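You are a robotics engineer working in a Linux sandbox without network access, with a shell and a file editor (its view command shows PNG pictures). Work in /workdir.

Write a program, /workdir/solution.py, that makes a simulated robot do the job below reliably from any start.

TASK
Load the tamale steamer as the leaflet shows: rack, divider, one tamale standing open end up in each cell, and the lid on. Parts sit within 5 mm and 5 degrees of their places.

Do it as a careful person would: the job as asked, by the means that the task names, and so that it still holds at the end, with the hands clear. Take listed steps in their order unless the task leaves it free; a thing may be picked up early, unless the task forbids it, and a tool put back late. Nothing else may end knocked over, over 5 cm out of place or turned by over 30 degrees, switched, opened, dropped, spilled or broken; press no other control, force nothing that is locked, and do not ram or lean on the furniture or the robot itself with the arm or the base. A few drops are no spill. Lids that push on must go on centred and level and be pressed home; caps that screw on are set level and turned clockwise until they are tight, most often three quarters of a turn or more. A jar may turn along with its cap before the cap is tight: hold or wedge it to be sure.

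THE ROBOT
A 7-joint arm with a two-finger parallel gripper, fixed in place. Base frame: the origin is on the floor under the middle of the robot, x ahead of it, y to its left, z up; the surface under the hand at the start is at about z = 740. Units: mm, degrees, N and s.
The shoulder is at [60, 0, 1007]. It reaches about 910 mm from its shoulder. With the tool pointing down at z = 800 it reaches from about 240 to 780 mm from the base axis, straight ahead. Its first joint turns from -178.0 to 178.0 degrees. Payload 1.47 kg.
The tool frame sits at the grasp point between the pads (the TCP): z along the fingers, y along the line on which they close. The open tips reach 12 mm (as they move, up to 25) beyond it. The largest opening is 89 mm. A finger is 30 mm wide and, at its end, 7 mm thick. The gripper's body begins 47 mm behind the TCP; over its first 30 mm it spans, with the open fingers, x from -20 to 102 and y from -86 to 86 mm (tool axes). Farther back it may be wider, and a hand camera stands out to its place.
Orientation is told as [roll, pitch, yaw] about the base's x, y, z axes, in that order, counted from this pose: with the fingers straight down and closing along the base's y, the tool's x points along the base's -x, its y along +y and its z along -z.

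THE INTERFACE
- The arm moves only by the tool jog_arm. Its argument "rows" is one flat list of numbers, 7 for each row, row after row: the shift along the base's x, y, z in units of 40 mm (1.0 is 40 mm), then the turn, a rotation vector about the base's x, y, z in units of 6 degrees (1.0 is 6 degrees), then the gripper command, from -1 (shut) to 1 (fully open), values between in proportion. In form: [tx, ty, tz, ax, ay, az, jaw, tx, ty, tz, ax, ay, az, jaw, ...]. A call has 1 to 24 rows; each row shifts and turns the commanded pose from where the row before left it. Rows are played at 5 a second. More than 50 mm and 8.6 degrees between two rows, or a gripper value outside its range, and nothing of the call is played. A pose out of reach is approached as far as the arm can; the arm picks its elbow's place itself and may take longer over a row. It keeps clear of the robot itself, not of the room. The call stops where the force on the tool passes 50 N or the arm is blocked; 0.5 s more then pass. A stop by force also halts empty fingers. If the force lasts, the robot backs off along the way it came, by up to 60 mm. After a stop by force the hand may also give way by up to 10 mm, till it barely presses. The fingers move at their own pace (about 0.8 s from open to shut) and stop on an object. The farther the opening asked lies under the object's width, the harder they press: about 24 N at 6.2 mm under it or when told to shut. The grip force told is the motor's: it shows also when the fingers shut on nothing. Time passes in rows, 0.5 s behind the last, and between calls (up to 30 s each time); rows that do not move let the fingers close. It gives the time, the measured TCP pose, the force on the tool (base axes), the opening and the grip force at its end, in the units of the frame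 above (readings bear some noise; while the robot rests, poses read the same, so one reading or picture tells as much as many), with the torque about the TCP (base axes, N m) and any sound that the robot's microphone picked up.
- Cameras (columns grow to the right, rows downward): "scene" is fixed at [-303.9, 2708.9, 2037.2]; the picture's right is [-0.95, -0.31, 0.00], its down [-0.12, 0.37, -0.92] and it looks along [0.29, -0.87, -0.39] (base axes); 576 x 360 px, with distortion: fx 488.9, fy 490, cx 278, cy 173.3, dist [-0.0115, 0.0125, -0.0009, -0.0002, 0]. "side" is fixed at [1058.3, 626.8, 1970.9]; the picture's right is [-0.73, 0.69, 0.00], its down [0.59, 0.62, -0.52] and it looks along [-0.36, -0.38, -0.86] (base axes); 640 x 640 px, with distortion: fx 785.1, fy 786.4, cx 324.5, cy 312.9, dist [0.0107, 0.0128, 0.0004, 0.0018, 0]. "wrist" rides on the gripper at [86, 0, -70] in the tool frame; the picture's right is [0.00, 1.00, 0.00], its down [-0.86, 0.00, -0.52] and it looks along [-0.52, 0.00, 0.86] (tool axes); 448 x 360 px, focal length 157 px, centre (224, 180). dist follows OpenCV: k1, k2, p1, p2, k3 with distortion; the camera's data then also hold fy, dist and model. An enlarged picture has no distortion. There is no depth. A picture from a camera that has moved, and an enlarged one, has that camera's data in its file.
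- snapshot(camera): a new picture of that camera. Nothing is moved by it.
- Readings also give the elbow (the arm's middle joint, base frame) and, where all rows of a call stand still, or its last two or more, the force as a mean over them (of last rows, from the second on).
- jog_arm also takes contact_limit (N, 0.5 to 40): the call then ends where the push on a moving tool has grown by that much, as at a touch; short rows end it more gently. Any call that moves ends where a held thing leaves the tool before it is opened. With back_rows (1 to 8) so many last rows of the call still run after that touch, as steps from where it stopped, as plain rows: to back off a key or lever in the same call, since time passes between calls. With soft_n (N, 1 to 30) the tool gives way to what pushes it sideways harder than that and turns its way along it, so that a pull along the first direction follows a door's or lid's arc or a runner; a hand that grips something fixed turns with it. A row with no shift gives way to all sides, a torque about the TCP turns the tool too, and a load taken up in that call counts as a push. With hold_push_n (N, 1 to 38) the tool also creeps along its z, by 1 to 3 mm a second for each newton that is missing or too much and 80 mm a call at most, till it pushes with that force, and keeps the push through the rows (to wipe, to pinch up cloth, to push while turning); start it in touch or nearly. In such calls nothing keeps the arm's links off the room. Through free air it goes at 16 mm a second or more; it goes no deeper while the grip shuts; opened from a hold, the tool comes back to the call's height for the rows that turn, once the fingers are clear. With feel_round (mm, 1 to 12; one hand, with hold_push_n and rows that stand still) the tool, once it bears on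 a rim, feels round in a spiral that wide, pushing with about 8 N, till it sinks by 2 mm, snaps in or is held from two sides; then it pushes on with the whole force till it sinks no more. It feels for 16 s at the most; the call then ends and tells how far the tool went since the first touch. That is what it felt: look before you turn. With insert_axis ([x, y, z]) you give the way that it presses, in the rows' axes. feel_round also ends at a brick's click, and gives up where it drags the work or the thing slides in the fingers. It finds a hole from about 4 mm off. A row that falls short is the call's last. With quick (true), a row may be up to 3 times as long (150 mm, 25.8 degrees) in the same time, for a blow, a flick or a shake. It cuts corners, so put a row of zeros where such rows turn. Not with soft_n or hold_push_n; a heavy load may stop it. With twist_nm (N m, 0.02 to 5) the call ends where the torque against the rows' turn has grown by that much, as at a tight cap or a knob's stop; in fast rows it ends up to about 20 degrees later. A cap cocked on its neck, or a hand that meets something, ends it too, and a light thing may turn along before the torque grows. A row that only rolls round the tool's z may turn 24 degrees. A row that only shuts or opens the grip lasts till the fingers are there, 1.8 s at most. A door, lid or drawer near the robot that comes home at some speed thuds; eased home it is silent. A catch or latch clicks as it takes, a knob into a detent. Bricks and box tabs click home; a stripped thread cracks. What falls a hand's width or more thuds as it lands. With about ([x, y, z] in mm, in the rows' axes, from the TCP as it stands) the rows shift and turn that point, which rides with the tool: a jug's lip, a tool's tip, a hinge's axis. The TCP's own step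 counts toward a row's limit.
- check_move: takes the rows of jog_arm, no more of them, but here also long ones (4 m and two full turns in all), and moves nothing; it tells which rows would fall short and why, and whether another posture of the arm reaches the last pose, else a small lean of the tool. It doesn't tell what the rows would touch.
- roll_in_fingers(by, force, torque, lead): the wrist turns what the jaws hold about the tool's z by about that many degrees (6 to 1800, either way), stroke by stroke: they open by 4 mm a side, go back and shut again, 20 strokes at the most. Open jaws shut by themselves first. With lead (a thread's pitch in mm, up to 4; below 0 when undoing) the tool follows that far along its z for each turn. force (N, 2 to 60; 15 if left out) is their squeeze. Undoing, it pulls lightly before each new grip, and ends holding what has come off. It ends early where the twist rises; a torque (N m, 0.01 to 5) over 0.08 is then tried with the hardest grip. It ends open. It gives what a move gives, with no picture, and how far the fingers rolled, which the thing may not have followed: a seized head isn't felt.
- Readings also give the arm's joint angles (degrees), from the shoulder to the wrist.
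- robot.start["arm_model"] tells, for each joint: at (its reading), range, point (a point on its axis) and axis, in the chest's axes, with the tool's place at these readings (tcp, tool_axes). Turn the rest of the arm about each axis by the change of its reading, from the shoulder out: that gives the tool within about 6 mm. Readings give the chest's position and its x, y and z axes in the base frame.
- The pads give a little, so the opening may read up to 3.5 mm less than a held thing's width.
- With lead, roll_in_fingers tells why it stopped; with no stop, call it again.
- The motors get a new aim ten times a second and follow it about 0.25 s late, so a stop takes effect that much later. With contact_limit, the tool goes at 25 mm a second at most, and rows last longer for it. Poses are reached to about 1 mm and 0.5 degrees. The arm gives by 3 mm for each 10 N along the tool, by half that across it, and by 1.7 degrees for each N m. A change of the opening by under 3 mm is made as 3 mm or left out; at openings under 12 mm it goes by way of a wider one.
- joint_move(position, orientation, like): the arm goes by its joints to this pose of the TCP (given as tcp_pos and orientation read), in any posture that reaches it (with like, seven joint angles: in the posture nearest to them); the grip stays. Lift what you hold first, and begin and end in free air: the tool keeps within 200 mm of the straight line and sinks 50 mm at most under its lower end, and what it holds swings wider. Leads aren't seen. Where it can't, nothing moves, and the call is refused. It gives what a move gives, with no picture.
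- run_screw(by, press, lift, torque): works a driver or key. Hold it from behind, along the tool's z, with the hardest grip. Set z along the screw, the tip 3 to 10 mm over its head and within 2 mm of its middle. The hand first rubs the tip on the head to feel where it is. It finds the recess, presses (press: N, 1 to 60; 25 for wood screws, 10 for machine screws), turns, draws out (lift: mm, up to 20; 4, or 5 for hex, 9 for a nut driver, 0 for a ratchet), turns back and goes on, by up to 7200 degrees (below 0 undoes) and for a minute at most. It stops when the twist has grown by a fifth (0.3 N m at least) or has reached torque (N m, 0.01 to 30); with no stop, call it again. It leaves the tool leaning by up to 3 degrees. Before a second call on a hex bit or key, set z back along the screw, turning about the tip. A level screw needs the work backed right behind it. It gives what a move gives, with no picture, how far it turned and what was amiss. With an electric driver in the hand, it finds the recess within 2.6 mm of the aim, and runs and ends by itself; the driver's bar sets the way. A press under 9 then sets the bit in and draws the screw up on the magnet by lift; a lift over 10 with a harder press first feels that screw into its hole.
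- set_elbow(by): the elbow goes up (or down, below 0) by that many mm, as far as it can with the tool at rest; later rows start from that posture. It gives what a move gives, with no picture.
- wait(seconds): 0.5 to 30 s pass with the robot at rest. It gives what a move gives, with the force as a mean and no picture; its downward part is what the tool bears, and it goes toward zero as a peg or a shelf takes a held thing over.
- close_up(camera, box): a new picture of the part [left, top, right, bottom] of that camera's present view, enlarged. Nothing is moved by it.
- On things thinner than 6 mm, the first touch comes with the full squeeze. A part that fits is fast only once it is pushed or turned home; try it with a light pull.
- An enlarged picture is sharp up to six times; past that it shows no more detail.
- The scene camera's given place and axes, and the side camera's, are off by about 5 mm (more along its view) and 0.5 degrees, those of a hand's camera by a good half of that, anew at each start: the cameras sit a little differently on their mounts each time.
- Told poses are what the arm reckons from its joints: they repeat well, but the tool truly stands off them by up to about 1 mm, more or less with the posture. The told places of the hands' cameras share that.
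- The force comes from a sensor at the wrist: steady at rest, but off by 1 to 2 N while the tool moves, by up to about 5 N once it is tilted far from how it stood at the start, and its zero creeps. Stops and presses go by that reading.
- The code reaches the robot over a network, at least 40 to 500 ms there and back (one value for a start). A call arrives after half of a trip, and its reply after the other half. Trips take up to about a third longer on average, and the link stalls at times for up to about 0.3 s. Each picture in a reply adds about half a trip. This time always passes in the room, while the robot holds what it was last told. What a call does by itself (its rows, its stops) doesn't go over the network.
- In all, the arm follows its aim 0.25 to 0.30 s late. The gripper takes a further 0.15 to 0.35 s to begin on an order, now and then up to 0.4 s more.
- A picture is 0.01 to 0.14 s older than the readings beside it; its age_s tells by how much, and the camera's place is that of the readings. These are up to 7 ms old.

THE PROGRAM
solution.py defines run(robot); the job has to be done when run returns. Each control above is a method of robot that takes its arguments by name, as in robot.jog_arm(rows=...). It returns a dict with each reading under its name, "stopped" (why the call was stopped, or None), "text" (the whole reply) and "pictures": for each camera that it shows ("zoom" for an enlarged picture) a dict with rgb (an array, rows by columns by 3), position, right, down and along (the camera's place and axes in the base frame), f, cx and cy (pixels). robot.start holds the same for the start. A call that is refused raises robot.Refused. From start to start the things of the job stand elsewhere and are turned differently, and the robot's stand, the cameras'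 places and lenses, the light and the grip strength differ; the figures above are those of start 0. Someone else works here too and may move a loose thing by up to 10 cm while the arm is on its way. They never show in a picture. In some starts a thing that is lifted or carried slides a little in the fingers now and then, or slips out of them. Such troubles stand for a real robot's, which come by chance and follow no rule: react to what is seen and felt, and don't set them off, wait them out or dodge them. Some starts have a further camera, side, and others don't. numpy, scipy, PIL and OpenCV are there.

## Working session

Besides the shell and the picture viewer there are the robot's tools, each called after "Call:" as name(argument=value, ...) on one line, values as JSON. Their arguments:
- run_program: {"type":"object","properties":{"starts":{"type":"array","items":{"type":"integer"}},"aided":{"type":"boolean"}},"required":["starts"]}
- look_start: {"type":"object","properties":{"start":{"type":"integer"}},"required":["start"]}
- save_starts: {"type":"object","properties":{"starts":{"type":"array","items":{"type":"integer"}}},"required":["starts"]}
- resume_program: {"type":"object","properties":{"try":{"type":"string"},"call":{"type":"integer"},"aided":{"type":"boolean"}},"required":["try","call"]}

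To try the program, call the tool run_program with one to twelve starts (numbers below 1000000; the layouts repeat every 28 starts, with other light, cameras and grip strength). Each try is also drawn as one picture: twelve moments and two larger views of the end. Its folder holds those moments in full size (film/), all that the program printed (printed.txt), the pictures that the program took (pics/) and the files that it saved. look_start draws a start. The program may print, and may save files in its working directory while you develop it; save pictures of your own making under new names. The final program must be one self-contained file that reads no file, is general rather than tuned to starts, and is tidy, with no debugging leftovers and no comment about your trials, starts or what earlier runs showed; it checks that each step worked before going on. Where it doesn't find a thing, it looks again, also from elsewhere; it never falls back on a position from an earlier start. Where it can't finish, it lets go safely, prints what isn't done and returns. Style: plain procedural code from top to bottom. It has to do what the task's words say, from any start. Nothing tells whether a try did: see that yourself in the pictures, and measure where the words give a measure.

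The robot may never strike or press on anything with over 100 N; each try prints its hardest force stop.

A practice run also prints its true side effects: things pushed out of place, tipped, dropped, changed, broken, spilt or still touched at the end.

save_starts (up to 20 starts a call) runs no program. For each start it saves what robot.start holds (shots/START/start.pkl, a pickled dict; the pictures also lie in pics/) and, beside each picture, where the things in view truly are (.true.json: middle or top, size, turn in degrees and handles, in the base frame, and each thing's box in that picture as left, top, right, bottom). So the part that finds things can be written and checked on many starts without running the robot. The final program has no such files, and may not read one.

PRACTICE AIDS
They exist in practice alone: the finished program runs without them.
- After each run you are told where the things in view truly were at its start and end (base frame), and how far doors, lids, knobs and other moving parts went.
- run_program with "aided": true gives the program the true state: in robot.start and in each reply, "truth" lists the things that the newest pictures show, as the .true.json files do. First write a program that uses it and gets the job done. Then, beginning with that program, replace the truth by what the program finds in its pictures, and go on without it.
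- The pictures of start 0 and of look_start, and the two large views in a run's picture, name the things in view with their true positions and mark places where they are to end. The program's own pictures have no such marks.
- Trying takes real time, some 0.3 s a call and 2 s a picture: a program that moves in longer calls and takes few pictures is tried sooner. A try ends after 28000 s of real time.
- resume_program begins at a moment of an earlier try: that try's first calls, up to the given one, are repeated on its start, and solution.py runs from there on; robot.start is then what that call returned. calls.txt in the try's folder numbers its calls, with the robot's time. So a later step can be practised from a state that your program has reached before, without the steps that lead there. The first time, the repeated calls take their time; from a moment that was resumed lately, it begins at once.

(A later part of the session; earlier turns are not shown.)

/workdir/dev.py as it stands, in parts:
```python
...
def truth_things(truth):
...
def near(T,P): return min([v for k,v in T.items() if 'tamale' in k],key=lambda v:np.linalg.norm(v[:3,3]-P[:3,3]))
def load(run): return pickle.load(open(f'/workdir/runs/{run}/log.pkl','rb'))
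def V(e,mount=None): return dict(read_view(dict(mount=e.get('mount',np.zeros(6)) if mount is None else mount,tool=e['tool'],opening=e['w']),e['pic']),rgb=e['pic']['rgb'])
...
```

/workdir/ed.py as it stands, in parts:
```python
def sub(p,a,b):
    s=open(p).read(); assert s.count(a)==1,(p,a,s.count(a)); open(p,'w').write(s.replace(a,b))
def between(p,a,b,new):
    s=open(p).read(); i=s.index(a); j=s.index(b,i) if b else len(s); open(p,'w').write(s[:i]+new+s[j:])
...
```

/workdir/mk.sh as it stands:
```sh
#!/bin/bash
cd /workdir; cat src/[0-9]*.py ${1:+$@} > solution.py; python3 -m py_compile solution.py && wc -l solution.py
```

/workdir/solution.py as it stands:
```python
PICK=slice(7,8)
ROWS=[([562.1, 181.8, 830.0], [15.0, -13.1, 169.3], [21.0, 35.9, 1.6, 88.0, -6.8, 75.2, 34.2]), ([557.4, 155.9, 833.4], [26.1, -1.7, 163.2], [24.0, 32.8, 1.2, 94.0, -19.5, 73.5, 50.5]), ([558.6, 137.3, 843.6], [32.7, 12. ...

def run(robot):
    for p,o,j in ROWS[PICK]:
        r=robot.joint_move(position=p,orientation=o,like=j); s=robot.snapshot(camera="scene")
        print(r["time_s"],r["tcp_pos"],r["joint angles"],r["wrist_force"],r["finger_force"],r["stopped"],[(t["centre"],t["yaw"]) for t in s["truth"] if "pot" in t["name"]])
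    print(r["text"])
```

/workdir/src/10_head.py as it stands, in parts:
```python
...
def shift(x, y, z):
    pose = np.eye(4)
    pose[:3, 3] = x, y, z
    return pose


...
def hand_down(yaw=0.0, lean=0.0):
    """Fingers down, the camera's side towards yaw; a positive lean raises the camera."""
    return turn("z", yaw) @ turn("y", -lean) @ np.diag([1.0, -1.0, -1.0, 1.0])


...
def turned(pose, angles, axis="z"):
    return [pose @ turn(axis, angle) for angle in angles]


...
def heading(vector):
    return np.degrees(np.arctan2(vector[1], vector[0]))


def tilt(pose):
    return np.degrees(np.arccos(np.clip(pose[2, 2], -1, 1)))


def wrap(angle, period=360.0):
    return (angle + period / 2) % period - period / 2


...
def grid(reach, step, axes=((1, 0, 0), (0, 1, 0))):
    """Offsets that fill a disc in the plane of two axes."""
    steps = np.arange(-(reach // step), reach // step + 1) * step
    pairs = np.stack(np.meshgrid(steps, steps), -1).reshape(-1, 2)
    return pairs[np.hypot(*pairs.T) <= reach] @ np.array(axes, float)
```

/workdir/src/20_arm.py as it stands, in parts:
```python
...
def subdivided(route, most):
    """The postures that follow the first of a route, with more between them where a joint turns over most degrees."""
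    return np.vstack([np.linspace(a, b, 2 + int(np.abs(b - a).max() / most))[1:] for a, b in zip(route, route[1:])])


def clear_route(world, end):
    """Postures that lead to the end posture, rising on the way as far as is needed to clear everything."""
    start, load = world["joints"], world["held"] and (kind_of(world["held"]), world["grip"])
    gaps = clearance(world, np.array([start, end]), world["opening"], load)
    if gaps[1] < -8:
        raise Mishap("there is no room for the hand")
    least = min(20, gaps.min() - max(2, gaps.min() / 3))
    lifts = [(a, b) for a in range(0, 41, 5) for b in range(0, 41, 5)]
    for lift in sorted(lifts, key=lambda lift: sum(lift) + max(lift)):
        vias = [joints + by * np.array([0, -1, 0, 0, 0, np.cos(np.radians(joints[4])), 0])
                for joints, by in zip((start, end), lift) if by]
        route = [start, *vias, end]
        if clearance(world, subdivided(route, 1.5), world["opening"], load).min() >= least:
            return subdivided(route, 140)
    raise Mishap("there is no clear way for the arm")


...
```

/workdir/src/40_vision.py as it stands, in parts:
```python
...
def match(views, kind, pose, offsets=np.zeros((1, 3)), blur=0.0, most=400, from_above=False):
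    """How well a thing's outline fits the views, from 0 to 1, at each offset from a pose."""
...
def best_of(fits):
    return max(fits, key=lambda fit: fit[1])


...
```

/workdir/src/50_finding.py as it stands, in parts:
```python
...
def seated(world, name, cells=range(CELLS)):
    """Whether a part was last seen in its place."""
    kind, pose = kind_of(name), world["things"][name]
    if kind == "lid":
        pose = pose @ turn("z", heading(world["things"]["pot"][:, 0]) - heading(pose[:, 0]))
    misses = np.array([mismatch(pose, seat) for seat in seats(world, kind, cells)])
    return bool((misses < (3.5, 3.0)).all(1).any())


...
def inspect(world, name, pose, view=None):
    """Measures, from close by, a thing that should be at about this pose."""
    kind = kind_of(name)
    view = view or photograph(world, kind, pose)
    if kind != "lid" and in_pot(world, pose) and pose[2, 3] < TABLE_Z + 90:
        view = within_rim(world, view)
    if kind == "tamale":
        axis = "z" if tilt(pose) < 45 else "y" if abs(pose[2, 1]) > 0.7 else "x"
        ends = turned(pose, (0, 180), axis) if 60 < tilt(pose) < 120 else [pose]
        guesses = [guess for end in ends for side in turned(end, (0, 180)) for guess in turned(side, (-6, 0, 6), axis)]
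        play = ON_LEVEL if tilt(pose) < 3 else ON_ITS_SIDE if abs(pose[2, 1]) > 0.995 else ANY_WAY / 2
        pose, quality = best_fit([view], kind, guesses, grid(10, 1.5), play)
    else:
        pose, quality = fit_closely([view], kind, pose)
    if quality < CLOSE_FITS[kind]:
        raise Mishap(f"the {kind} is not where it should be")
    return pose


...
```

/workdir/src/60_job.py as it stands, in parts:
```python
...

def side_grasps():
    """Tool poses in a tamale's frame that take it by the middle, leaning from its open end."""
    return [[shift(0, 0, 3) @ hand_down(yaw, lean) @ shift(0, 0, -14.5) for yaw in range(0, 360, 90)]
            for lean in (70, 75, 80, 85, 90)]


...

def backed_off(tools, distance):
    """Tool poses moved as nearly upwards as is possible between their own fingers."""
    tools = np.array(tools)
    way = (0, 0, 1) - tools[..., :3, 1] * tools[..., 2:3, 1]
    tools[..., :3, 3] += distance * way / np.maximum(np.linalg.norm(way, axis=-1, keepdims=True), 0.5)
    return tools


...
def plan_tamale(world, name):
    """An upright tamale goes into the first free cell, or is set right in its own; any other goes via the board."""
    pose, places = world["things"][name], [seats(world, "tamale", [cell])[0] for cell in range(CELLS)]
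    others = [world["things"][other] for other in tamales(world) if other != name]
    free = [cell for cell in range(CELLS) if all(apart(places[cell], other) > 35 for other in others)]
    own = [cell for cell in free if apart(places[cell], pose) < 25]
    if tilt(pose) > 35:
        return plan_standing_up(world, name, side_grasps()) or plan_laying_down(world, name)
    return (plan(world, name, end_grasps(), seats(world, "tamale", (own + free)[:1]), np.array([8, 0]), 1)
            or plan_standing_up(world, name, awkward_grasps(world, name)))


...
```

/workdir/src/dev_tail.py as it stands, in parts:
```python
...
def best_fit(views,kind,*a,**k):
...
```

```bash
cd /workdir && cat src/dev_tail.py src/dev_drop.py ed.py tq.sh tm.sh te.sh pm.py; cat dev.py; ls
```

```text
# ======================================================== development logging (not part of the final program)
import pickle, time, sys, traceback
_LOG=[]; _F=open('trace.txt','w'); _W={}
def _p(*a): print(*a,file=_F,flush=True)
def _truth(truth):
    out={}; k=0
    for t in truth or []:
        x,y,z=t['centre']; yaw=t['yaw']; n=t['name'].split()[-1]; f=t['foot_top_z'][0]
        if n=='tamale': out[f'tamale {k}']=upright(x,y,z,yaw)@turn('x',-t['tilt']); k+=1
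        elif t['tilt']>8 and n in('rack','divider','lid'): out[n]=upright(x,y,z,yaw)@turn('x',-t['tilt'])@shift(0,0,-t['size'][2]/2)
        elif n=='divider': out[n]=upright(x,y,f,yaw+180)@shift(-4.35,0,0)
        elif n in('pot','rack','lid'): out[n]=upright(x,y,f,yaw)
    return out
class _Proxy:
    def __init__(s,r): s.r=r; s.start=r.start; s.Refused=r.Refused; s.n=0; s.truth=None
    def __getattr__(s,name):
        def call(**k):
            s.n+=1
            try: r=getattr(s.r,name)(**k)
            except s.Refused as e: _p(s.n,name,'REFUSED',e); raise
            w=_W['w']; who=sys._getframe(1); chain=[]
            while who and len(chain)<3:
                if who.f_code.co_name not in('<lambda>','call','_wrapped','close_up','photograph'): chain.append(who.f_code.co_name)
                who=who.f_back
            if name=='close_up':
                s.truth=r.get('truth'); _LOG.append(dict(n=s.n,tag='<'.join(chain),pic=r['pictures']['zoom'],tool=w['tool'],w=w['opening'],truth=s.truth,held=w['held'],grip=w.get('grip'),things=dict(w['things']),mount=w['mount'],white=w['white'],packed=list(w['packed']),fits=[]))
                _p(s.n,'PIC',len(_LOG)-1,_LOG[-1]['tag'])
            else:
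                _p(s.n,f"{r['time_s']:.1f}",'<'.join(chain),r['tcp_pos'],r['orientation'],'F',r['wrist_force'],'w',r['grip_width'],r['finger_force'],f"cmd {(w['jaw']+1)*44.4:.1f}",'q',np.round(r['joint angles']).astype(int).tolist(),(r['stopped'] or '')[:60],*[l for l in r['text'].split('\n') if any(x in l for x in('heard','leant','slid'))])
            return r
        return call
_best_fit=best_fit
def best_fit(views,kind,*a,**k):
    t0=time.process_time(); pose,q=_best_fit(views,kind,*a,**k); who=sys._getframe(1).f_code.co_name; s=''
    T=[v for n,v in _truth(_W['w']['robot'].truth).items() if kind_of(n)==kind.replace('deck','rack')]
    if T:
        t=min(T,key=lambda v:np.linalg.norm(v[:3,3]-pose[:3,3])); ax=2 if tilt(t)>45 else 0
        per={'divider':CELL_ANGLE,'lid':1e-3}.get(kind,180 if ax==0 else 360)
        s=f"err {np.round(pose[:3,3]-t[:3,3],1).tolist()} yaw {wrap(heading(pose[:,ax])-heading(t[:,ax]),per):.1f} tilt {tilt(pose):.1f}/{tilt(t):.0f}"
    if who=='fit_closely' and 'search_poses' in (sys._getframe(3).f_code.co_name,sys._getframe(4).f_code.co_name): pass
    elif who!='search_poses' and (who!='sweep_table' or (q>.35 and kind not in('board','leaflet'))): _p('    fit',who,kind,f'q {q:.2f}',np.round(pose[:3,3],1).tolist(),s,f'{time.process_time()-t0:.1f}s')
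    if _LOG: _LOG[-1]['fits'].append((who,kind,pose,q))
    return pose,q
_plan_move=plan_move
def plan_move(world,name):
    t0=time.process_time(); c=_plan_move(world,name)
    _p('    plan',name,c and (np.round(c[1][:3,3]).tolist(),'tilt',round(tilt(c[1])),'lean',round(180-tilt(c[0]))),f'{time.process_time()-t0:.1f}s'); return c
_note=note
def note(world,reply,aim=None): _W['w']=world; return _note(world,reply,aim)
_back_off=back_off
def back_off(world): _p('MISHAP',sys.exc_info()[1]); return _back_off(world)
_run=run
def run(robot):
    try: _run(_Proxy(robot))
    except KeyError as e: print(e) if "dev stop" in str(e) else traceback.print_exc(file=sys.stdout)
    except Exception: traceback.print_exc(file=sys.stdout)
    _p('mount',_W['w']['mount'].round(2),'white',_W['w']['white'],_W['w']['squeezes']); pickle.dump(_LOG,open('log.pkl','wb'))
_fit_part=fit_part
def fit_part(world,name):
    if name=='lid':
        T=_truth(world['robot'].truth); W={'things':T}
        for n,p in T.items():
            if n in('pot','lid') or 'pot' not in T: continue
            if n=='rack' or n=='divider': s=min(seats(W,n),key=lambda s:mismatch(p,s)[1]); m=mismatch(p,s)
            else:
                s=min(seats(W,'tamale'),key=lambda s:sum(mismatch(p,s))); m=(mismatch(p,s)[0],wrap(heading(p[:,0])-heading(s[:,0]),180),tilt(p))
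            _p('TRUE',n,np.round(m,1).tolist())
    return _fit_part(world,name)
_search=search_poses
def search_poses(views,kind,g,p):
    pose,q=_search(views,kind,g,p); _p('    search',kind,len(g),f'q {q:.2f}',np.round(pose[:3,3]).tolist(),'tilt',round(tilt(pose)),'truth',[(t['centre'],t['tilt']) for t in _W['w']['robot'].truth or [] if t['name'].endswith(kind)]); return pose,q

_come=come_alongside
def come_alongside(world,tool):
    _come(world,tool); kind=kind_of(world['held']); order=['rack','divider','tamale','lid']
    D=_W.setdefault('drops',list(DROPS[int(world['things']['pot'][0,3]*977)%len(DROPS)] if isinstance(DROPS[0],list) else DROPS))
    D[:]=[d for d in D if order.index(d[0])>=order.index(kind)]
    if not D and STOP(world): _p('STOP'); raise KeyError('dev stop')
    if D and D[0][0]==kind and sum(seated(world,n) for n in tamales(world))>=(D[0][2:] or [0])[0]:
        d=D.pop(0)[1]; d=np.random.uniform(*d) if isinstance(d,tuple) else d
        c=world['things']['pot'][:2,3]; g=world['aim'].copy(); u=g[:2,3]-c; g[:2,3]=c+u/np.linalg.norm(u)*d
        jog(world,g,30); _p('DROP',kind,round(d)); print('DROP',kind,round(d)); world['held']=None; set_opening(world,world['width']+8); set_opening(world,world['width']+8); raise Mishap('dropped')
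def sub(p,a,b):
    s=open(p).read(); assert s.count(a)==1,(p,a,s.count(a)); open(p,'w').write(s.replace(a,b))
def between(p,a,b,new):
    s=open(p).read(); i=s.index(a); j=s.index(b,i) if b else len(s); open(p,'w').write(s[:i]+new+s[j:])
H,A,S,VI,F,J=['src/'+n+'.py' for n in('10_head','20_arm','30_shapes','40_vision','50_finding','60_job')]
#!/bin/bash
# tq.sh run from to [width]: trace without surveys
./tr.sh $1 $2 $3 400 | grep -v 'fit look_into_pot\|travel<survey\|travel<view\|PIC.*survey\|fit_closely deck\|back_off<back_off\|PIC.*look_from_two' | sed -e 's/ cmd [0-9.]*//' | cut -c1-${4:-150}
#!/bin/bash
# tm.sh run pattern before after
./tq.sh $1 0 9999 260 | grep -B${3:-5} -A${4:-2} "MISHAP.*$2" | sed -e 's/ q \[[-0-9,]*\]//; s/ [0-9.]*s$//' | cut -c1-${5:-170}
#!/bin/bash
for d in runs/$1_*; do echo -n "$d: "; grep TRUE $d/trace.txt | tail -9 | sed -e 's/TRUE //; s/tamale [0-9] //; s/, 0.0\]/]/; s/, /,/g' | tr '\n' ' '; echo; done
exec(open('/workdir/dev.py').read())
for run in sorted(sum([glob.glob(f'/workdir/runs/{a}*') for a in sys.argv[1:]],[])):
    run=run.split('/')[-1]; L=load(run); last=None
    for e in L:
        s=[np.array(t['centre'][:2]+[t['yaw']]) for t in e['truth'] or [] if t['name'].endswith('pot')]
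        if s:
            if last is not None and np.abs(s[0]-last[1]).max()>1.5: print(run,last[0],e['n'],last[1],s[0])
            last=(e['n'],s[0])
import pickle, time, glob, sys
from PIL import Image
import numpy as np
np.set_printoptions(precision=2,suppress=True,linewidth=170)
for _f in sorted(glob.glob('/workdir/src/[0-9]*.py')): exec(compile(open(_f).read(),_f,'exec'))
inv=np.linalg.inv
def truth_things(truth):
    out={}; k=0
    for t in truth:
        x,y,z=t['centre']; yaw=t['yaw']; n=t['name'].split()[-1]; f=t['foot_top_z'][0]
        if n=='tamale': out[f'tamale {k}']=upright(x,y,z,yaw)@turn('x',-t['tilt']); k+=1
        elif n=='divider': out[n]=upright(x,y,f,yaw+180)@shift(-4.35,0,0)
        elif n=='leaflet': out[n]=upright(x,y,f,yaw+90)@shift(-96.5,0,0)
        elif n=='board': out[n]=upright(x,y,f,yaw+90)
        elif n in('pot','rack','lid'): out[n]=upright(x,y,f,yaw)
    return out
def near(T,P): return min([v for k,v in T.items() if 'tamale' in k],key=lambda v:np.linalg.norm(v[:3,3]-P[:3,3]))
def load(run): return pickle.load(open(f'/workdir/runs/{run}/log.pkl','rb'))
def V(e,mount=None): return dict(read_view(dict(mount=e.get('mount',np.zeros(6)) if mount is None else mount,tool=e['tool'],opening=e['w']),e['pic']),rgb=e['pic']['rgb'])
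def draw(view,items,sc=2,gamma=.7,mask=True):
    im=cv2.resize((255*(view['rgb']/255.)**gamma).astype(np.uint8),None,fx=sc,fy=sc,interpolation=cv2.INTER_CUBIC)
    if mask:
        for c in cv2.findContours(cv2.resize(view['free'],None,fx=sc,fy=sc).astype(np.uint8),cv2.RETR_LIST,cv2.CHAIN_APPROX_SIMPLE)[0]: cv2.polylines(im,[c],True,(255,0,255),1)
    for it in items:
        kind,pose=it[:2]; col=it[2] if len(it)>2 else (0,255,0)
        p=(project(view,outline(view,kind,pose))+.5+.5j)*sc-.5-.5j
        for a,b in p:
            a,b=a+(b-a)*.2,a+(b-a)*.8
            if max(abs(a),abs(b))<1e4: cv2.line(im,(int(a.real*16),int(a.imag*16)),(int(b.real*16),int(b.imag*16)),col,1,cv2.LINE_AA,4)
    return im
def sheet(ims,n,out='/tmp/a.png',labels=None):
    h,w=ims[0].shape[:2]; ims=[cv2.resize(i,(w,h)) for i in ims]
    for i,l in zip(ims,labels or []): cv2.putText(i,str(l),(4,16),0,.5,(255,255,0),1)
    while len(ims)%n: ims.append(ims[0]*0)
    Image.fromarray(np.vstack([np.hstack(ims[i:i+n]) for i in range(0,len(ims),n)])).save(out)
def diff(A,B):
    D=inv(B)@A; return np.r_[D[:3,3],Rotation.from_matrix(D[:3,:3]).as_rotvec(degrees=True)]
def all_truth(run):
    T={}
    for e in load(run)[:4][::-1]: T.update({k:v for k,v in truth_things(e['truth']).items() if 'tamale' not in k})
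    st=int(run.split('start')[1])%28
    for f in glob.glob(f'/workdir/shots/{st}/pics/*.true.json'):
        import json; j=json.load(open(f)); j=j if isinstance(j,list) else j.get('things',[])
        for k,v in truth_things([t for t in j if t['name'].split()[-1] in('board','leaflet')]).items(): T.setdefault(k,v)
    return T
RUNS=['009_start8','009_start1','010_start2']+[r.split('/')[-1] for r in sorted(glob.glob('/workdir/runs/011_*'))]
def cal_run(run):
    E=[e for e in load(run) if e['tag']=='rack']; views=[V(e) for e in E]; R=truth_things(E[0]['truth'])['rack']
    fits=[best_fit([v],'rack',[R@turn('z',a) for a in(-2,0,2)],grid(9,1.5),np.diag([5,5,5,1,1,3.]),keep=1,blur=1)[0] for v in views]
    m,p,r=calibrate({},views,fits); return m,diff(p,R),r
def fit_consts(kind,names,groups,freedom,reaches=(4,3,2,2,1.5,1.5)):
    G=globals(); x=np.array([G[n] for n in names],float); x0=x.copy(); n=len(x)
    def setp(x): G.update(zip(names,x))
    for reach in reaches:
        A=np.eye(n)*.3; b=(x0-x)*.3; tot=[]
        for g in groups:
            setp(x); g[1]=refine(g[0],kind,g[1],freedom,(reach+2,reach)); H=np.zeros((n+len(freedom),)*2); H[n:,n:]=np.eye(len(freedom)); h=np.zeros(len(H))
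            for v in g[0]:
                setp(x); pc=outline_from(v,kind,g[1]); m0,n0=pieces_in_view(v,apply(g[1],pc)); o,w=edge_offsets(v,m0,n0,reach); J=[]; tot.append([w.mean(),np.sqrt((w*o**2).sum()/(w.sum()+1e-9))])
                for i in range(n):
                    setp(x+.01*np.eye(n)[i]); m,_=pieces_in_view(v,apply(g[1],outline_from(v,kind,g[1]))); J.append(((m-m0)/n0).real/.01 if len(m)==len(m0) else 0*o)
                for f in freedom: J.append(((pieces_in_view(v,apply(nudge(g[1],f/100),pc))[0]-m0)/n0).real*100)
                J=np.array(J); H+=J*w@J.T; h+=J@(w*o)
            K=H[:n,n:]@inv(H[n:,n:]); A+=H[:n,:n]-K@H[n:,:n]; b+=h[:n]-K@h[n:]
        x=x+np.linalg.solve(A,b)
    setp(x); print(kind,dict(zip(names,x.round(2).tolist())),np.mean(tot,0),np.sqrt(np.diag(inv(A))))
def true_fallen(kind,views,truth):
    t=[t for t in truth if t['name'].split()[-1]==kind][0]; shape={'rack':'deck'}.get(kind,kind)
    mid=(4.35 if kind=='divider' else 0,0,t['size'][2]/2)
    G=[shift(*t['centre'])@turn('z',a)@turn('y',t['tilt'])@turn('z',r)@shift(*-np.array(mid)) for a in range(0,360,5) for r in (np.arange(0,360,12) if kind=='divider' else [0])]
    return best_fit(views,shape,G,grid(2,2),ANY_WAY,keep=6)
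def world_of(run,i=-1):
    e=load(run)[i]; st=pickle.load(open('/workdir/shots/%d/start.pkl'%(int(run.split('start')[1])%28),'rb'))
    e0=[x for x in load(run) if all(k in x['things'] for k in HOLDS)][0]
    return dict(arm=read_arm_model(st),things=dict(e['things']),places={k:e0['things'][k] for k in HOLDS},packed=list(e['packed']),opening=88.8,held=None,white=e['white'],mount=e['mount'])
__pycache__
clr.py
dev.py
ed.py
fit_tamale.py
kin.py
lib0.py
m2.py
m3.py
m4.py
meas.py
mk.sh
pics
pm.py
runs
shots
solution.py
src
src_old
start0
te.sh
tm.sh
tq.sh
tr.sh
viz
```

```bash
cd /workdir && grep -h "MISHAP" runs/019*/trace.txt runs/020*/trace.txt | sort | uniq -c; grep -h "fit inspect tamale" runs/020*/trace.txt | grep "/90" | awk '{print $5}' | sort | uniq -c | tr '\n' ' '; echo; grep -c travel runs/020*/trace.txt; ls runs | tail -5
```

```text
      1 MISHAP it found no way there; nothing moved
      2 MISHAP the arm was stopped on its way
      3 MISHAP the fingers touched something on their way to the tamale
      3 MISHAP the pot is not where it was
      5 MISHAP the rack slipped out of the fingers
      1 MISHAP the tamale doesn't go down into its place
      3 MISHAP the tamale has moved
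      3 MISHAP the tamale is not where it should be
      9 MISHAP the tamale slipped out of the fingers
      1 0.07       2 0.09       1 0.35       5 0.36       3 0.37       1 0.39       1 0.40       2 0.41       2 0.42       1 0.51       1 0.53       1 0.54       2 0.55       4 0.56       8 0.57      12 0.58      13 0.59      13 0.60      15 0.61       9 0.62      21 0.63      15 0.64      13 0.65       5 0.66       2 0.67       1 0.69 
runs/020_start29/trace.txt:133
runs/020_start30/trace.txt:177
runs/020_start31/trace.txt:157
runs/020_start32/trace.txt:231
runs/020_start36/trace.txt:135
runs/020_start37/trace.txt:131
runs/020_start38/trace.txt:238
runs/020_start39/trace.txt:138
020_start37
020_start38
020_start39
021_start38
022_start38
```

```bash
cd /workdir && ./tm.sh 020_start38 "stopped on" 3 0 200; ./tm.sh 019_start34 "stopped on" 3 0 200; grep -c MISHAP runs/019*/trace.txt runs/020*/trace.txt; grep -l "stopped on its way" runs/019*/trace.txt runs/020*/trace.txt;  grep -l "fingers touched" runs/019*/trace.txt runs/020*/trace.txt
```

```text
103 199.2 set_opening<pinch_gently<take_hold [448.9,176.8,854.2] [-0.2,0.0,79.3] F [0.3,-0.1,0.1] w 30.7 4.3 
104 200.8 jog<pick_up<move [448.8,176.7,904.5] [-0.2,0.0,79.3] F [0.5,-0.1,-0.9] w 30.7 4.2 
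105 203.6 travel<come_alongside<put_down [543.4,120.3,997.2] [0.1,0.2,161.9] F [-0.4,-0.7,-0.9] w 30.0 2.6 the held thing left the tool; the commanded pose is now the 
MISHAP the arm was stopped on its way
runs/019_start28/trace.txt:2
runs/019_start34/trace.txt:2
runs/019_start35/trace.txt:5
runs/019_start40/trace.txt:0
runs/020_start29/trace.txt:0
runs/020_start30/trace.txt:4
runs/020_start31/trace.txt:1
runs/020_start32/trace.txt:8
runs/020_start36/trace.txt:0
runs/020_start37/trace.txt:0
runs/020_start38/trace.txt:7
runs/020_start39/trace.txt:1
runs/020_start30/trace.txt
runs/020_start38/trace.txt
runs/019_start28/trace.txt
runs/019_start34/trace.txt
runs/020_start39/trace.txt
```

```bash
cd /workdir && grep -B1 -A7 "stopped on its way" runs/020_start38/trace.txt | cut -c1-230; grep -B1 -A7 "stopped on its way" runs/020_start30/trace.txt | cut -c1-230; ./tm.sh 019_start28 "fingers touched" 6 0 200; ./tm.sh 020_start39 "fingers touched" 6 0 200
```

```text
105 203.6 travel<come_alongside<put_down [543.4, 120.3, 997.2] [0.1, 0.2, 161.9] F [-0.4, -0.7, -0.9] w 30.0 2.6 cmd 29.1 q [16, 4, -2, 107, 0, 69, 32] the held thing left the tool; the commanded pose is now the 
MISHAP the arm was stopped on its way
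106 204.6 jog<back_off<back_off [543.1, 120.6, 1012.2] [0.0, 0.2, 161.8] F [0.0, -0.2, -1.2] w 30.0 2.1 cmd 29.1 q [16, 4, -2, 105, 0, 71, 32] 
107 207.4 travel<put_down<back_off [448.2, 176.9, 903.8] [-0.1, 0.1, 79.4] F [0.4, -0.3, -0.9] w 30.0 3.3 cmd 29.1 q [21, -4, 3, 132, 0, 52, 125] 
108 PIC 33 inspect_grip<put_down<back_off
    fit inspect_grip tamale q 0.22 [449.0, 175.9, 858.4] err [1.0, -0.1, 5.4] yaw 0.4 tilt 0.4/0 0.0s
    fit inspect_grip tamale q 0.49 [449.8, 175.8, 853.5] err [1.8, -0.2, 0.5] yaw 0.4 tilt 0.3/0 0.2s
109 209.1 jog<travel<put_down [447.4, 177.9, 908.9] [-0.1, 0.1, 79.4] F [0.2, -0.2, -0.7] w 30.0 2.7 cmd 29.1 q [21, -4, 3, 132, 0, 52, 125] 
110 211.6 jog<lower<put_down [447.2, 177.2, 865.6] [-0.1, 0.1, 79.4] F [0.6, -0.5, -0.8] w 30.0 2.7 cmd 29.1 q [21, 0, 4, 135, 0, 45, 125] 
235 438.3 travel<come_alongside<put_down [526.9, 114.0, 1017.0] [-0.4, -0.4, 153.2] F [0.8, -0.7, -1.1] w 30.0 5.3 cmd 29.1 q [19, 1, -5, 108, 1, 72, 40] the held thing left the tool; the commanded pose is now the 
MISHAP the arm was stopped on its way
236 439.2 jog<back_off<back_off [526.8, 114.1, 1032.2] [-0.4, -0.4, 153.3] F [0.2, -0.1, -1.0] w 30.0 5.3 cmd 29.1 q [19, 0, -5, 106, 1, 74, 40] 
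237 441.1 travel<put_down<back_off [352.0, 445.3, 903.5] [-0.1, 0.0, -148.6] F [0.6, -0.1, -0.9] w 30.0 4.9 cmd 29.1 q [56, 15, 1, 108, 0, 56, 26] 
238 PIC 64 inspect_grip<put_down<back_off
    fit inspect_grip tamale q 0.25 [353.1, 444.8, 858.1] err [-0.9, -1.2, 4.1] yaw 0.4 tilt 0.1/1 0.0s
    fit inspect_grip tamale q 0.53 [353.5, 444.0, 855.1] err [-0.5, -2.0, 1.1] yaw 0.4 tilt 0.8/1 0.1s
239 443.2 jog<travel<put_down [351.7, 446.5, 907.8] [0.1, -0.7, -148.7] F [0.4, -0.1, -1.0] w 30.0 5.0 cmd 29.1 q [56, 16, 1, 107, 0, 58, 26] 
240 445.7 jog<lower<put_down [351.8, 446.7, 864.9] [0.1, -0.7, -148.6] F [0.6, 0.0, -0.8] w 30.0 6.0 cmd 29.1 q [55, 19, 2, 110, 0, 52, 26] 
    plan tamale 13 ([428.0,278.0,809.0],'tilt',0,'lean',70)
127 235.3 jog<travel<pick_up [464.2,317.2,857.6] [0.0,-20.0,-175.6] F [0.2,0.0,-0.4] w 43.2 0.1 
128 237.2 set_opening<pick_up<move [464.0,317.3,857.6] [0.0,-20.0,-175.6] F [0.2,0.2,-0.2] w 77.3 0.0 
129 240.8 jog<take_hold<pick_up [441.9,315.4,796.8] [0.1,-20.1,-175.7] F [0.4,0.1,-0.2] w 77.3 0.2 stopped in row 10: the force on the tool changed by as much 
130 242.2 set_opening<pick_up<move [442.7,315.8,797.7] [0.0,-20.0,-175.6] F [0.1,-0.1,-0.1] w 77.3 0.1 
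131 243.8 jog<pick_up<move [464.7,317.2,858.7] [0.0,-19.8,-175.1] F [0.0,0.1,-0.5] w 77.3 0.1 
MISHAP the fingers touched something on their way to the tamale
    plan tamale 6 ([453.0,223.0,809.0],'tilt',0,'lean',70)
108 182.7 jog<travel<pick_up [495.2,255.4,856.7] [0.1,-20.0,-175.5] F [0.3,0.4,0.0] w 43.7 0.1 
109 184.5 set_opening<pick_up<move [495.2,255.2,856.6] [0.3,-19.9,-175.8] F [-0.1,0.3,-0.2] w 77.2 0.1 
110 187.7 jog<take_hold<pick_up [475.8,253.8,803.8] [0.4,-19.9,-175.8] F [0.0,0.6,0.1] w 77.2 0.1 stopped in row 8: the force on the tool changed by as much a
111 189.0 set_opening<pick_up<move [476.2,253.6,804.1] [0.3,-19.9,-175.8] F [0.2,0.4,0.6] w 77.5 0.1 
112 190.4 jog<pick_up<move [495.0,254.7,858.1] [0.3,-19.9,-175.8] F [-0.2,0.3,0.0] w 77.2 0.1 
MISHAP the fingers touched something on their way to the tamale
```

```bash
cd /workdir && cat > /tmp/e.py <<'EOF'
exec(open('/workdir/ed.py').read())
sub(A,"return subdivided(route, 140)","return subdivided(route, 30)")
sub(F,'''        pose, quality = best_fit([view], kind, guesses, grid(10, 1.5), play)
    else:''','''        pose, quality = best_fit([view], kind, guesses, grid(10, 1.5), play)
        if quality < 0.5 and len(ends) > 1:
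            guesses = [guess for end in turned(pose, (0, 180), axis) for guess in turned(end, range(0, 360, 10))]
            pose, quality = best_of([(pose, quality), best_fit([view], kind, guesses, grid(6, 1.5), ANY_WAY / 2, 6)])
    else:''')
sub(F,"return bool((misses < (3.5, 3.0)).all(1).any())","return bool((misses < (3.0 if kind == \"tamale\" else 3.5, 3.0)).all(1).any())")
between(J,"def side_grasps():","def backed_off(",'''def side_grasps(pose):
    """Tool poses in a tamale's frame that take it by the middle, leaning from its open end, the pads about level."""
    roll = np.clip(wrap(heading(pose[2]), 90), -25, 25)
    return [[shift(0, 0, 3) @ hand_down(roll + yaw, lean) @ shift(0, 0, -14.5) for yaw in range(0, 360, 90)]
            for lean in (70, 75, 80, 85, 90)]


def width_in(kind, grasp):
    """The width of a thing between the fingers."""
    if kind == "tamale":
        across = grasp[0, 1] ** 2
        return round(np.sqrt(across * TAMALE_WIDTH ** 2 + (1 - across) * TAMALE_THICKNESS ** 2))
    return HOLDS[kind][1] if np.hypot(*(grasp @ (0, 0, 12, 1))[:2]) < 40 else DECK_THICKNESS


''')
sub(J,"side_grasps()) or","side_grasps(pose)) or")
EOF
python3 /tmp/e.py; export OMP_NUM_THREADS=1 OPENBLAS_NUM_THREADS=1; cat > /tmp/t.py <<'EOF'
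exec(open('/workdir/dev.py').read())
for run in sorted(glob.glob('/workdir/runs/019*')+glob.glob('/workdir/runs/020*')):
    run=run.split('/')[-1]; L=load(run)
    for i,e in enumerate(L):
        for who,kind,pose,q in e['fits']:
            if who=='inspect' and kind=='tamale' and .2<q<.5 and 60<tilt(pose)<120:
                w=dict(things=e['things']); v=V(e); p=inspect(w,'tamale 1',pose,v); q2=match([v],'tamale',p)[0]
                T=near(truth_things(e['truth']),p)
                print(run,i,e['tag'][:30],f'{q:.2f} -> {q2:.2f} roll {wrap(heading(pose[2]),90):.0f} -> {wrap(heading(p[2]),90):.0f}',(pose[:3,3]-T[:3,3]).round(1),(p[:3,3]-T[:3,3]).round(1),'tilt %.0f/%.0f'%(tilt(p),tilt(T)))
EOF
python3 /tmp/t.py
```

```text
020_start32 88 inspect<move<fill_cells 0.40 -> 0.61 roll -0 -> -11 [-3.2 -0.3 -0.5] [-2.2  1.   1.5] tilt 90/90
020_start32 89 inspect<take_hold<pick_up 0.41 -> 0.59 roll -0 -> -10 [-3.5  0.9  0.5] [-2.3  1.3  1.4] tilt 90/90
020_start32 98 inspect<move<fill_cells 0.46 -> 0.70 roll -0 -> -19 [-2.3 -1.  -0.5] [-1.   0.4  1.2] tilt 91/91
020_start32 99 inspect<take_hold<pick_up 0.43 -> 0.43 roll -0 -> -19 [-7.1  3.4 -0.6] [-3.   2.3  0.2] tilt 90/91
020_start32 105 inspect<move<fill_cells 0.46 -> 0.72 roll -0 -> -19 [-2.1 -0.8 -0.5] [-0.6  0.2  1.8] tilt 91/91
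020_start32 106 inspect<take_hold<pick_up 0.46 -> 0.57 roll -0 -> -19 [-1.3 -1.2 -1. ] [-0.7 -0.1  1.8] tilt 91/91
020_start32 108 inspect<move<fill_cells 0.35 -> 0.60 roll -0 -> -20 [3.7 2.8 1.5] [ 0.8 -0.1  1.3] tilt 90/90
020_start32 109 inspect<take_hold<pick_up 0.36 -> 0.45 roll -0 -> -20 [-2.6  0.7  0.9] [-9.3  1.   0.5] tilt 89/90
020_start32 115 inspect<move<fill_cells 0.36 -> 0.61 roll -0 -> -19 [ 0.3  1.6 -0.7] [ 0.2 -0.2  1. ] tilt 90/90
020_start32 116 inspect<take_hold<pick_up 0.37 -> 0.45 roll 1 -> 1 [-10.5  -1.4  -0.6] [-15.5  -2.8  -0.7] tilt 90/90
020_start32 123 inspect<move<fill_cells 0.37 -> 0.61 roll 0 -> -19 [ 0.5  1.4 -0.8] [ 0.6 -0.2  1. ] tilt 90/90
020_start32 124 inspect<take_hold<pick_up 0.39 -> 0.43 roll -0 -> 10 [-1.4  1.4 -0.9] [-1.   2.5 -0.8] tilt 91/90
020_start32 136 inspect<move<fill_cells 0.37 -> 0.61 roll -0 -> -19 [ 0.   1.2 -0.6] [0.6 0.5 1.5] tilt 90/90
020_start32 137 inspect<take_hold<pick_up 0.42 -> 0.42 roll 0 -> -19 [-0.2  2.3 -0.6] [-2.   0.5 -0. ] tilt 90/90
020_start38 91 inspect<move<fill_cells 0.36 -> 0.62 roll -0 -> -31 [ 2.6 -0.2 -2.4] [ 1.4 -2.7 -1.7] tilt 89/90
020_start38 92 inspect<take_hold<pick_up 0.41 -> 0.45 roll -0 -> -19 [ 2.6 -2.4 -2.6] [ 1.2 -3.3 -2. ] tilt 89/90
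020_start38 99 inspect<take_hold<pick_up 0.42 -> 0.45 roll -0 -> -11 [ 1.6 -3.  -0.6] [ 1.1 -2.8 -0.3] tilt 90/90
020_start38 102 inspect<move<fill_cells 0.36 -> 0.61 roll -0 -> -20 [-0.5 -0.6  1.3] [ 2.2 -0.8 -0.3] tilt 90/90
020_start38 103 inspect<take_hold<pick_up 0.36 -> 0.38 roll -1 -> -19 [-4.7  0.7  1.3] [-8.9  2.9  1.5] tilt 90/90
```

```bash
cd /workdir && ./mk.sh src/dev_tail.py
```

```text
1537 solution.py
```

Call:
run_program(starts=[32,38,34,35], aided=true)

```text
start 32: the program ran to its end; ended at 1137 s after 721 calls; force stops 0; side effects: none; picture: runs/023_start32/film.png
truly, at the start (base frame, mm): steamer pot middle [486.0, 129.0, 819.0], turned 5.0 degrees; steamer rack middle [437.0, -164.0, 814.0], turned 6.0 degrees; steamer divider middle [730.0, -115.0, 796.0], turned 157.0 degrees; husk tamale middle [439.0, 560.0, 768.0], turned -98.0 degrees; husk tamale middle [428.0, 483.0, 768.0], turned -98.0 degrees; husk tamale middle [418.0, 405.0, 768.0], turned -98.0 degrees; husk tamale middle [408.0, 328.0, 768.0], turned -98.0 degrees; husk tamale middle [580.0, 502.0, 768.0], turned -98.0 degrees; husk tamale middle [570.0, 424.0, 768.0], turned -98.0 degrees; husk tamale middle [560.0, 347.0, 768.0], turned -98.0 degrees; tamale board middle [498.0, 434.0, 746.0], turned -98.0 degrees
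truly, at the end (base frame, mm): steamer pot middle [486.0, 129.0, 819.0], turned 5.0 degrees; steamer lid middle [487.0, 129.0, 916.0], turned -152.0 degrees
Mishap: the tamale slipped out of the fingers.
Mishap: the tamale slipped out of the fingers.
Mishap: the tamale slipped out of the fingers.
Mishap: the camera can't be brought over a thing.
Mishap: the lid slipped out of the fingers.
Mishap: the lid slipped out of the fingers.
The steamer is loaded.

start 38: the program ran to its end; ended at 980 s after 580 calls; force stops 0; side effects: none; picture: runs/023_start38/film.png
truly, at the start (base frame, mm): steamer pot middle [456.0, 0.0, 819.0], turned 1.0 degrees; steamer rack middle [395.0, -234.0, 814.0], turned -92.0 degrees; steamer divider middle [620.0, -227.0, 796.0], turned -65.0 degrees; husk tamale middle [410.0, 412.0, 768.0], turned -90.0 degrees; husk tamale middle [410.0, 334.0, 768.0], turned -90.0 degrees; husk tamale middle [410.0, 256.0, 768.0], turned -90.0 degrees; husk tamale middle [411.0, 178.0, 768.0], turned -90.0 degrees; husk tamale middle [558.0, 373.0, 768.0], turned -90.0 degrees; husk tamale middle [558.0, 295.0, 768.0], turned -90.0 degrees; husk tamale middle [558.0, 217.0, 768.0], turned -90.0 degrees; steamer lid middle [506.0, -511.0, 766.0], turned -65.0 degrees; tamale board middle [485.0, 295.0, 746.0], turned -90.0 degrees
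truly, at the end (base frame, mm): steamer pot middle [456.0, 0.0, 819.0], turned 1.0 degrees; steamer lid middle [456.0, 0.0, 916.0], turned -17.0 degrees
Mishap: the tamale slipped out of the fingers.
Mishap: the tamale is not in the fingers as it should be.
The steamer is loaded.

start 34: the program ran to its end; ended at 760 s after 472 calls; force stops 0; side effects: none; picture: runs/023_start34/film.png
truly, at the start (base frame, mm): steamer pot middle [493.0, 49.0, 819.0], turned -5.0 degrees; steamer rack middle [398.0, -212.0, 814.0], turned 15.0 degrees; steamer divider middle [643.0, -170.0, 796.0], turned -175.0 degrees; husk tamale middle [424.0, 465.0, 768.0], turned -91.0 degrees; husk tamale middle [423.0, 387.0, 768.0], turned -91.0 degrees; husk tamale middle [421.0, 309.0, 768.0], turned -91.0 degrees; husk tamale middle [420.0, 231.0, 768.0], turned -91.0 degrees; husk tamale middle [571.0, 424.0, 768.0], turned -91.0 degrees; husk tamale middle [570.0, 346.0, 768.0], turned -91.0 degrees; husk tamale middle [569.0, 268.0, 768.0], turned -91.0 degrees; steamer lid middle [491.0, -481.0, 766.0], turned 4.0 degrees
truly, at the end (base frame, mm): steamer pot middle [493.0, 49.0, 819.0], turned -5.0 degrees; steamer lid middle [493.0, 50.0, 916.0], turned 55.0 degrees
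The steamer is loaded.

start 35: the program ran to its end; ended at 722 s after 469 calls; force stops 0; side effects: none; picture: runs/023_start35/film.png
truly, at the start (base frame, mm): steamer pot middle [494.0, -6.0, 819.0], turned 1.0 degrees; steamer rack middle [374.0, -229.0, 814.0], turned -90.0 degrees; steamer divider middle [654.0, -217.0, 796.0], turned -89.0 degrees; husk tamale middle [374.0, 407.0, 768.0], turned -80.0 degrees; husk tamale middle [388.0, 330.0, 768.0], turned -80.0 degrees; husk tamale middle [402.0, 254.0, 768.0], turned -80.0 degrees; husk tamale middle [416.0, 177.0, 768.0], turned -80.0 degrees; husk tamale middle [527.0, 395.0, 768.0], turned -80.0 degrees; husk tamale middle [541.0, 319.0, 768.0], turned -80.0 degrees; husk tamale middle [555.0, 242.0, 768.0], turned -80.0 degrees; steamer lid middle [447.0, -464.0, 766.0], turned -176.0 degrees
truly, at the end (base frame, mm): steamer pot middle [494.0, -6.0, 819.0], turned 1.0 degrees; steamer lid middle [493.0, -5.0, 916.0], turned -131.0 degrees
The steamer is loaded.
```

```bash
cd /workdir && ./te.sh 023; python3 pm.py 023; ./tm.sh 023_start32 "lid slipped" 3 14 190;  ./tm.sh 023_start32 "camera can" 8 0 190; ./tm.sh 023_start38 "not in the fingers" 6 8 190
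```

```text
runs/023_start32: rack [0.0,1.0] divider [1.0,0.3] [0.5,-0.1] [0.6,0.1] [0.7,0.6] [1.6,0.0] [1.3,0.4] [1.7,0.3] [1.4,-0.3] 
runs/023_start34: rack [1.4] divider [1.0,0.3] [2.0,-0.7] [3.2,-0.9] [1.0,-0.4] [0.9,0.0] [2.9,-0.6] [2.4,-1.1] [3.5,-1.3] 
runs/023_start35: rack [1.0] divider [1.8,0.6] [3.2,-0.3] [2.3,1.1] [0.3,-0.4] [0.9,0.0] [0.8,-0.6] [1.8,-1.1] [1.8,-0.7] 
runs/023_start38: rack [1.4,1.0] divider [2.2,0.4] [2.2,-0.3] [3.0,-0.9] [2.1,-0.4] [1.1,1.0] [1.0,-0.6] [2.0,-0.1] [1.8,0.3] 
642 1014.5 set_opening<take_hold<pick_up [423.0,-421.6,797.5] [0.2,0.4,131.9] F [0.1,-0.1,1.5] w 33.5 21.4 
643 1016.0 jog<pick_up<move [422.6,-421.5,846.7] [0.2,0.4,131.9] F [0.5,-0.5,-0.9] w 33.5 22.1 
644 1017.5 travel<come_alongside<put_down [520.1,-263.7,922.5] [0.5,0.3,165.3] F [0.4,-0.3,0.6] w 17.6 1.6 the held thing left the tool; the commanded pose is now the  heard: thud
MISHAP the lid slipped out of the fingers
TRUE rack [0.0,1.0]
TRUE divider [1.0,0.3]
TRUE tamale 0 [0.5,-0.1,0.0]
TRUE tamale 1 [0.6,0.1,0.0]
TRUE tamale 2 [0.7,0.6,0.0]
TRUE tamale 3 [1.6,0.0,0.0]
TRUE tamale 4 [1.3,0.4,0.0]
TRUE tamale 5 [1.7,0.3,0.0]
TRUE tamale 6 [1.4,-0.3,0.0]
    plan lid ([485.0,129.0,890.0],'tilt',0,'lean',0)
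666 1051.3 travel<move [536.2,-22.9,973.9] [0.2,0.0,-129.0] F [0.3,-0.5,0.5] w 88.8 0.0 
667 1052.7 travel<move [554.6,-139.3,928.0] [0.2,0.1,-169.4] F [0.3,-0.4,0.7] w 88.8 0.1 
668 1054.9 travel<move [538.3,-261.8,876.9] [0.2,0.3,150.0] F [0.5,-0.2,0.6] w 88.8 0.0 
669 PIC 122 inspect<move
--
674 1066.1 set_opening<take_hold<pick_up [535.5,-261.0,797.1] [0.2,0.3,150.0] F [0.0,-0.2,1.7] w 33.5 22.0 
675 1067.6 jog<pick_up<move [535.0,-260.5,846.5] [0.2,0.3,150.0] F [0.6,-0.3,-1.2] w 33.5 22.5 
676 1069.2 travel<come_alongside<put_down [551.9,-176.6,921.0] [0.4,0.4,174.8] F [0.5,-0.5,0.7] w 0.0 17.1 the held thing left the tool; the commanded pose is now the 
MISHAP the lid slipped out of the fingers
TRUE rack [0.0,1.0]
TRUE divider [1.0,0.3]
TRUE tamale 0 [0.5,-0.1,0.0]
TRUE tamale 1 [0.6,0.1,0.0]
TRUE tamale 2 [0.7,0.6,0.0]
TRUE tamale 3 [1.6,0.0,0.0]
TRUE tamale 4 [1.3,0.4,0.0]
TRUE tamale 5 [1.7,0.3,0.0]
TRUE tamale 6 [1.4,-0.3,0.0]
    plan lid ([485.0,129.0,890.0],'tilt',0,'lean',0)
700 1104.4 travel<move [532.2,3.0,972.8] [0.1,-0.1,-125.3] F [0.4,-0.4,0.5] w 88.8 0.1 
701 1105.8 travel<move [557.2,-84.2,926.7] [-0.2,0.0,-162.1] F [0.6,-0.3,0.5] w 88.8 0.1 
702 1107.2 travel<move [560.6,-177.2,877.3] [0.0,0.4,160.7] F [0.4,-0.4,0.4] w 88.8 0.1 
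703 PIC 129 inspect<move
250 391.9 set_opening<pinch_gently<take_hold [410.2,365.3,854.1] [-0.1,0.2,-129.0] F [0.1,0.0,0.6] w 30.8 5.4 
251 393.4 jog<pick_up<move [410.0,365.2,903.8] [-0.1,0.0,-129.0] F [0.1,-0.1,-1.0] w 30.8 5.3 
252 394.8 travel<come_alongside<put_down [439.1,353.5,921.9] [-0.2,0.2,-158.1] F [0.1,-0.2,-1.0] w 30.8 5.6 
253 396.2 travel<come_alongside<put_down [466.4,337.8,941.4] [0.1,-0.3,172.5] F [0.1,0.0,-0.8] w 30.8 5.7 
254 397.6 travel<come_alongside<put_down [492.5,320.7,960.2] [0.1,-0.2,143.3] F [0.1,-0.2,-1.0] w 30.8 5.2 
255 399.0 travel<come_alongside<put_down [516.6,300.6,980.4] [0.0,-0.2,114.3] F [0.3,0.0,-0.8] w 30.8 5.8 
256 400.9 travel<come_alongside<put_down [538.2,278.8,999.6] [0.0,-0.2,85.4] F [0.3,-0.1,0.2] w 27.6 0.1 the held thing left the tool; the commanded pose is now the  heard: thud
MISHAP the tamale slipped out of the fingers
MISHAP the camera can't be brought over a thing
225 373.9 travel<put_down<move [391.3,244.1,831.5] [23.6,-24.8,-53.1] F [0.0,-1.2,-1.1] w 43.2 3.7 
226 375.4 travel<put_down<move [392.1,249.8,831.9] [11.9,-29.6,-27.2] F [0.0,-0.9,-0.9] w 43.2 3.8 
227 376.9 travel<put_down<move [394.2,256.8,832.9] [-0.1,-30.0,0.0] F [-0.1,-1.1,-0.9] w 43.2 4.0 
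228 PIC 41 inspect_grip<put_down<move
    fit inspect_grip tamale q 0.01 [398.3,256.8,820.5] err [5.3,-0.2,10.5] yaw 169.9 tilt 89.9/120
    fit inspect_grip tamale q 0.18 [404.5,257.1,810.9] err [11.5,0.1,0.9] yaw 170.0 tilt 94.6/120
MISHAP the tamale is not in the fingers as it should be
230 380.0 travel<put_down<back_off [391.8,251.3,844.1] [11.8,-29.5,-26.9] F [0.0,-1.3,-0.9] w 43.2 3.6 
231 381.6 travel<put_down<back_off [390.8,244.8,842.2] [23.4,-25.0,-53.0] F [0.2,-1.2,-0.9] w 43.2 3.7 
232 383.4 travel<put_down<back_off [391.5,239.7,841.6] [33.1,-16.4,-76.3] F [0.2,-1.1,0.0] w 41.6 0.0 the held thing left the tool; the commanded pose is now the  heard: thud
    plan tamale 20 ([408.0,216.0,809.0],'tilt',0,'lean',70)
255 420.0 travel<move [472.5,103.6,940.6] [-2.5,-10.5,-92.8] F [-0.3,-0.7,-0.1] w 88.8 0.1 
256 421.5 travel<move [424.1,270.3,857.5] [-0.2,-20.2,-78.5] F [-0.3,-0.7,-0.3] w 88.8 0.0 
257 PIC 47 inspect<move
    fit inspect tamale q 0.66 [429.9,234.6,768.0] err [-0.1,0.6,0.0] yaw -0.6 tilt 89.9/90
```

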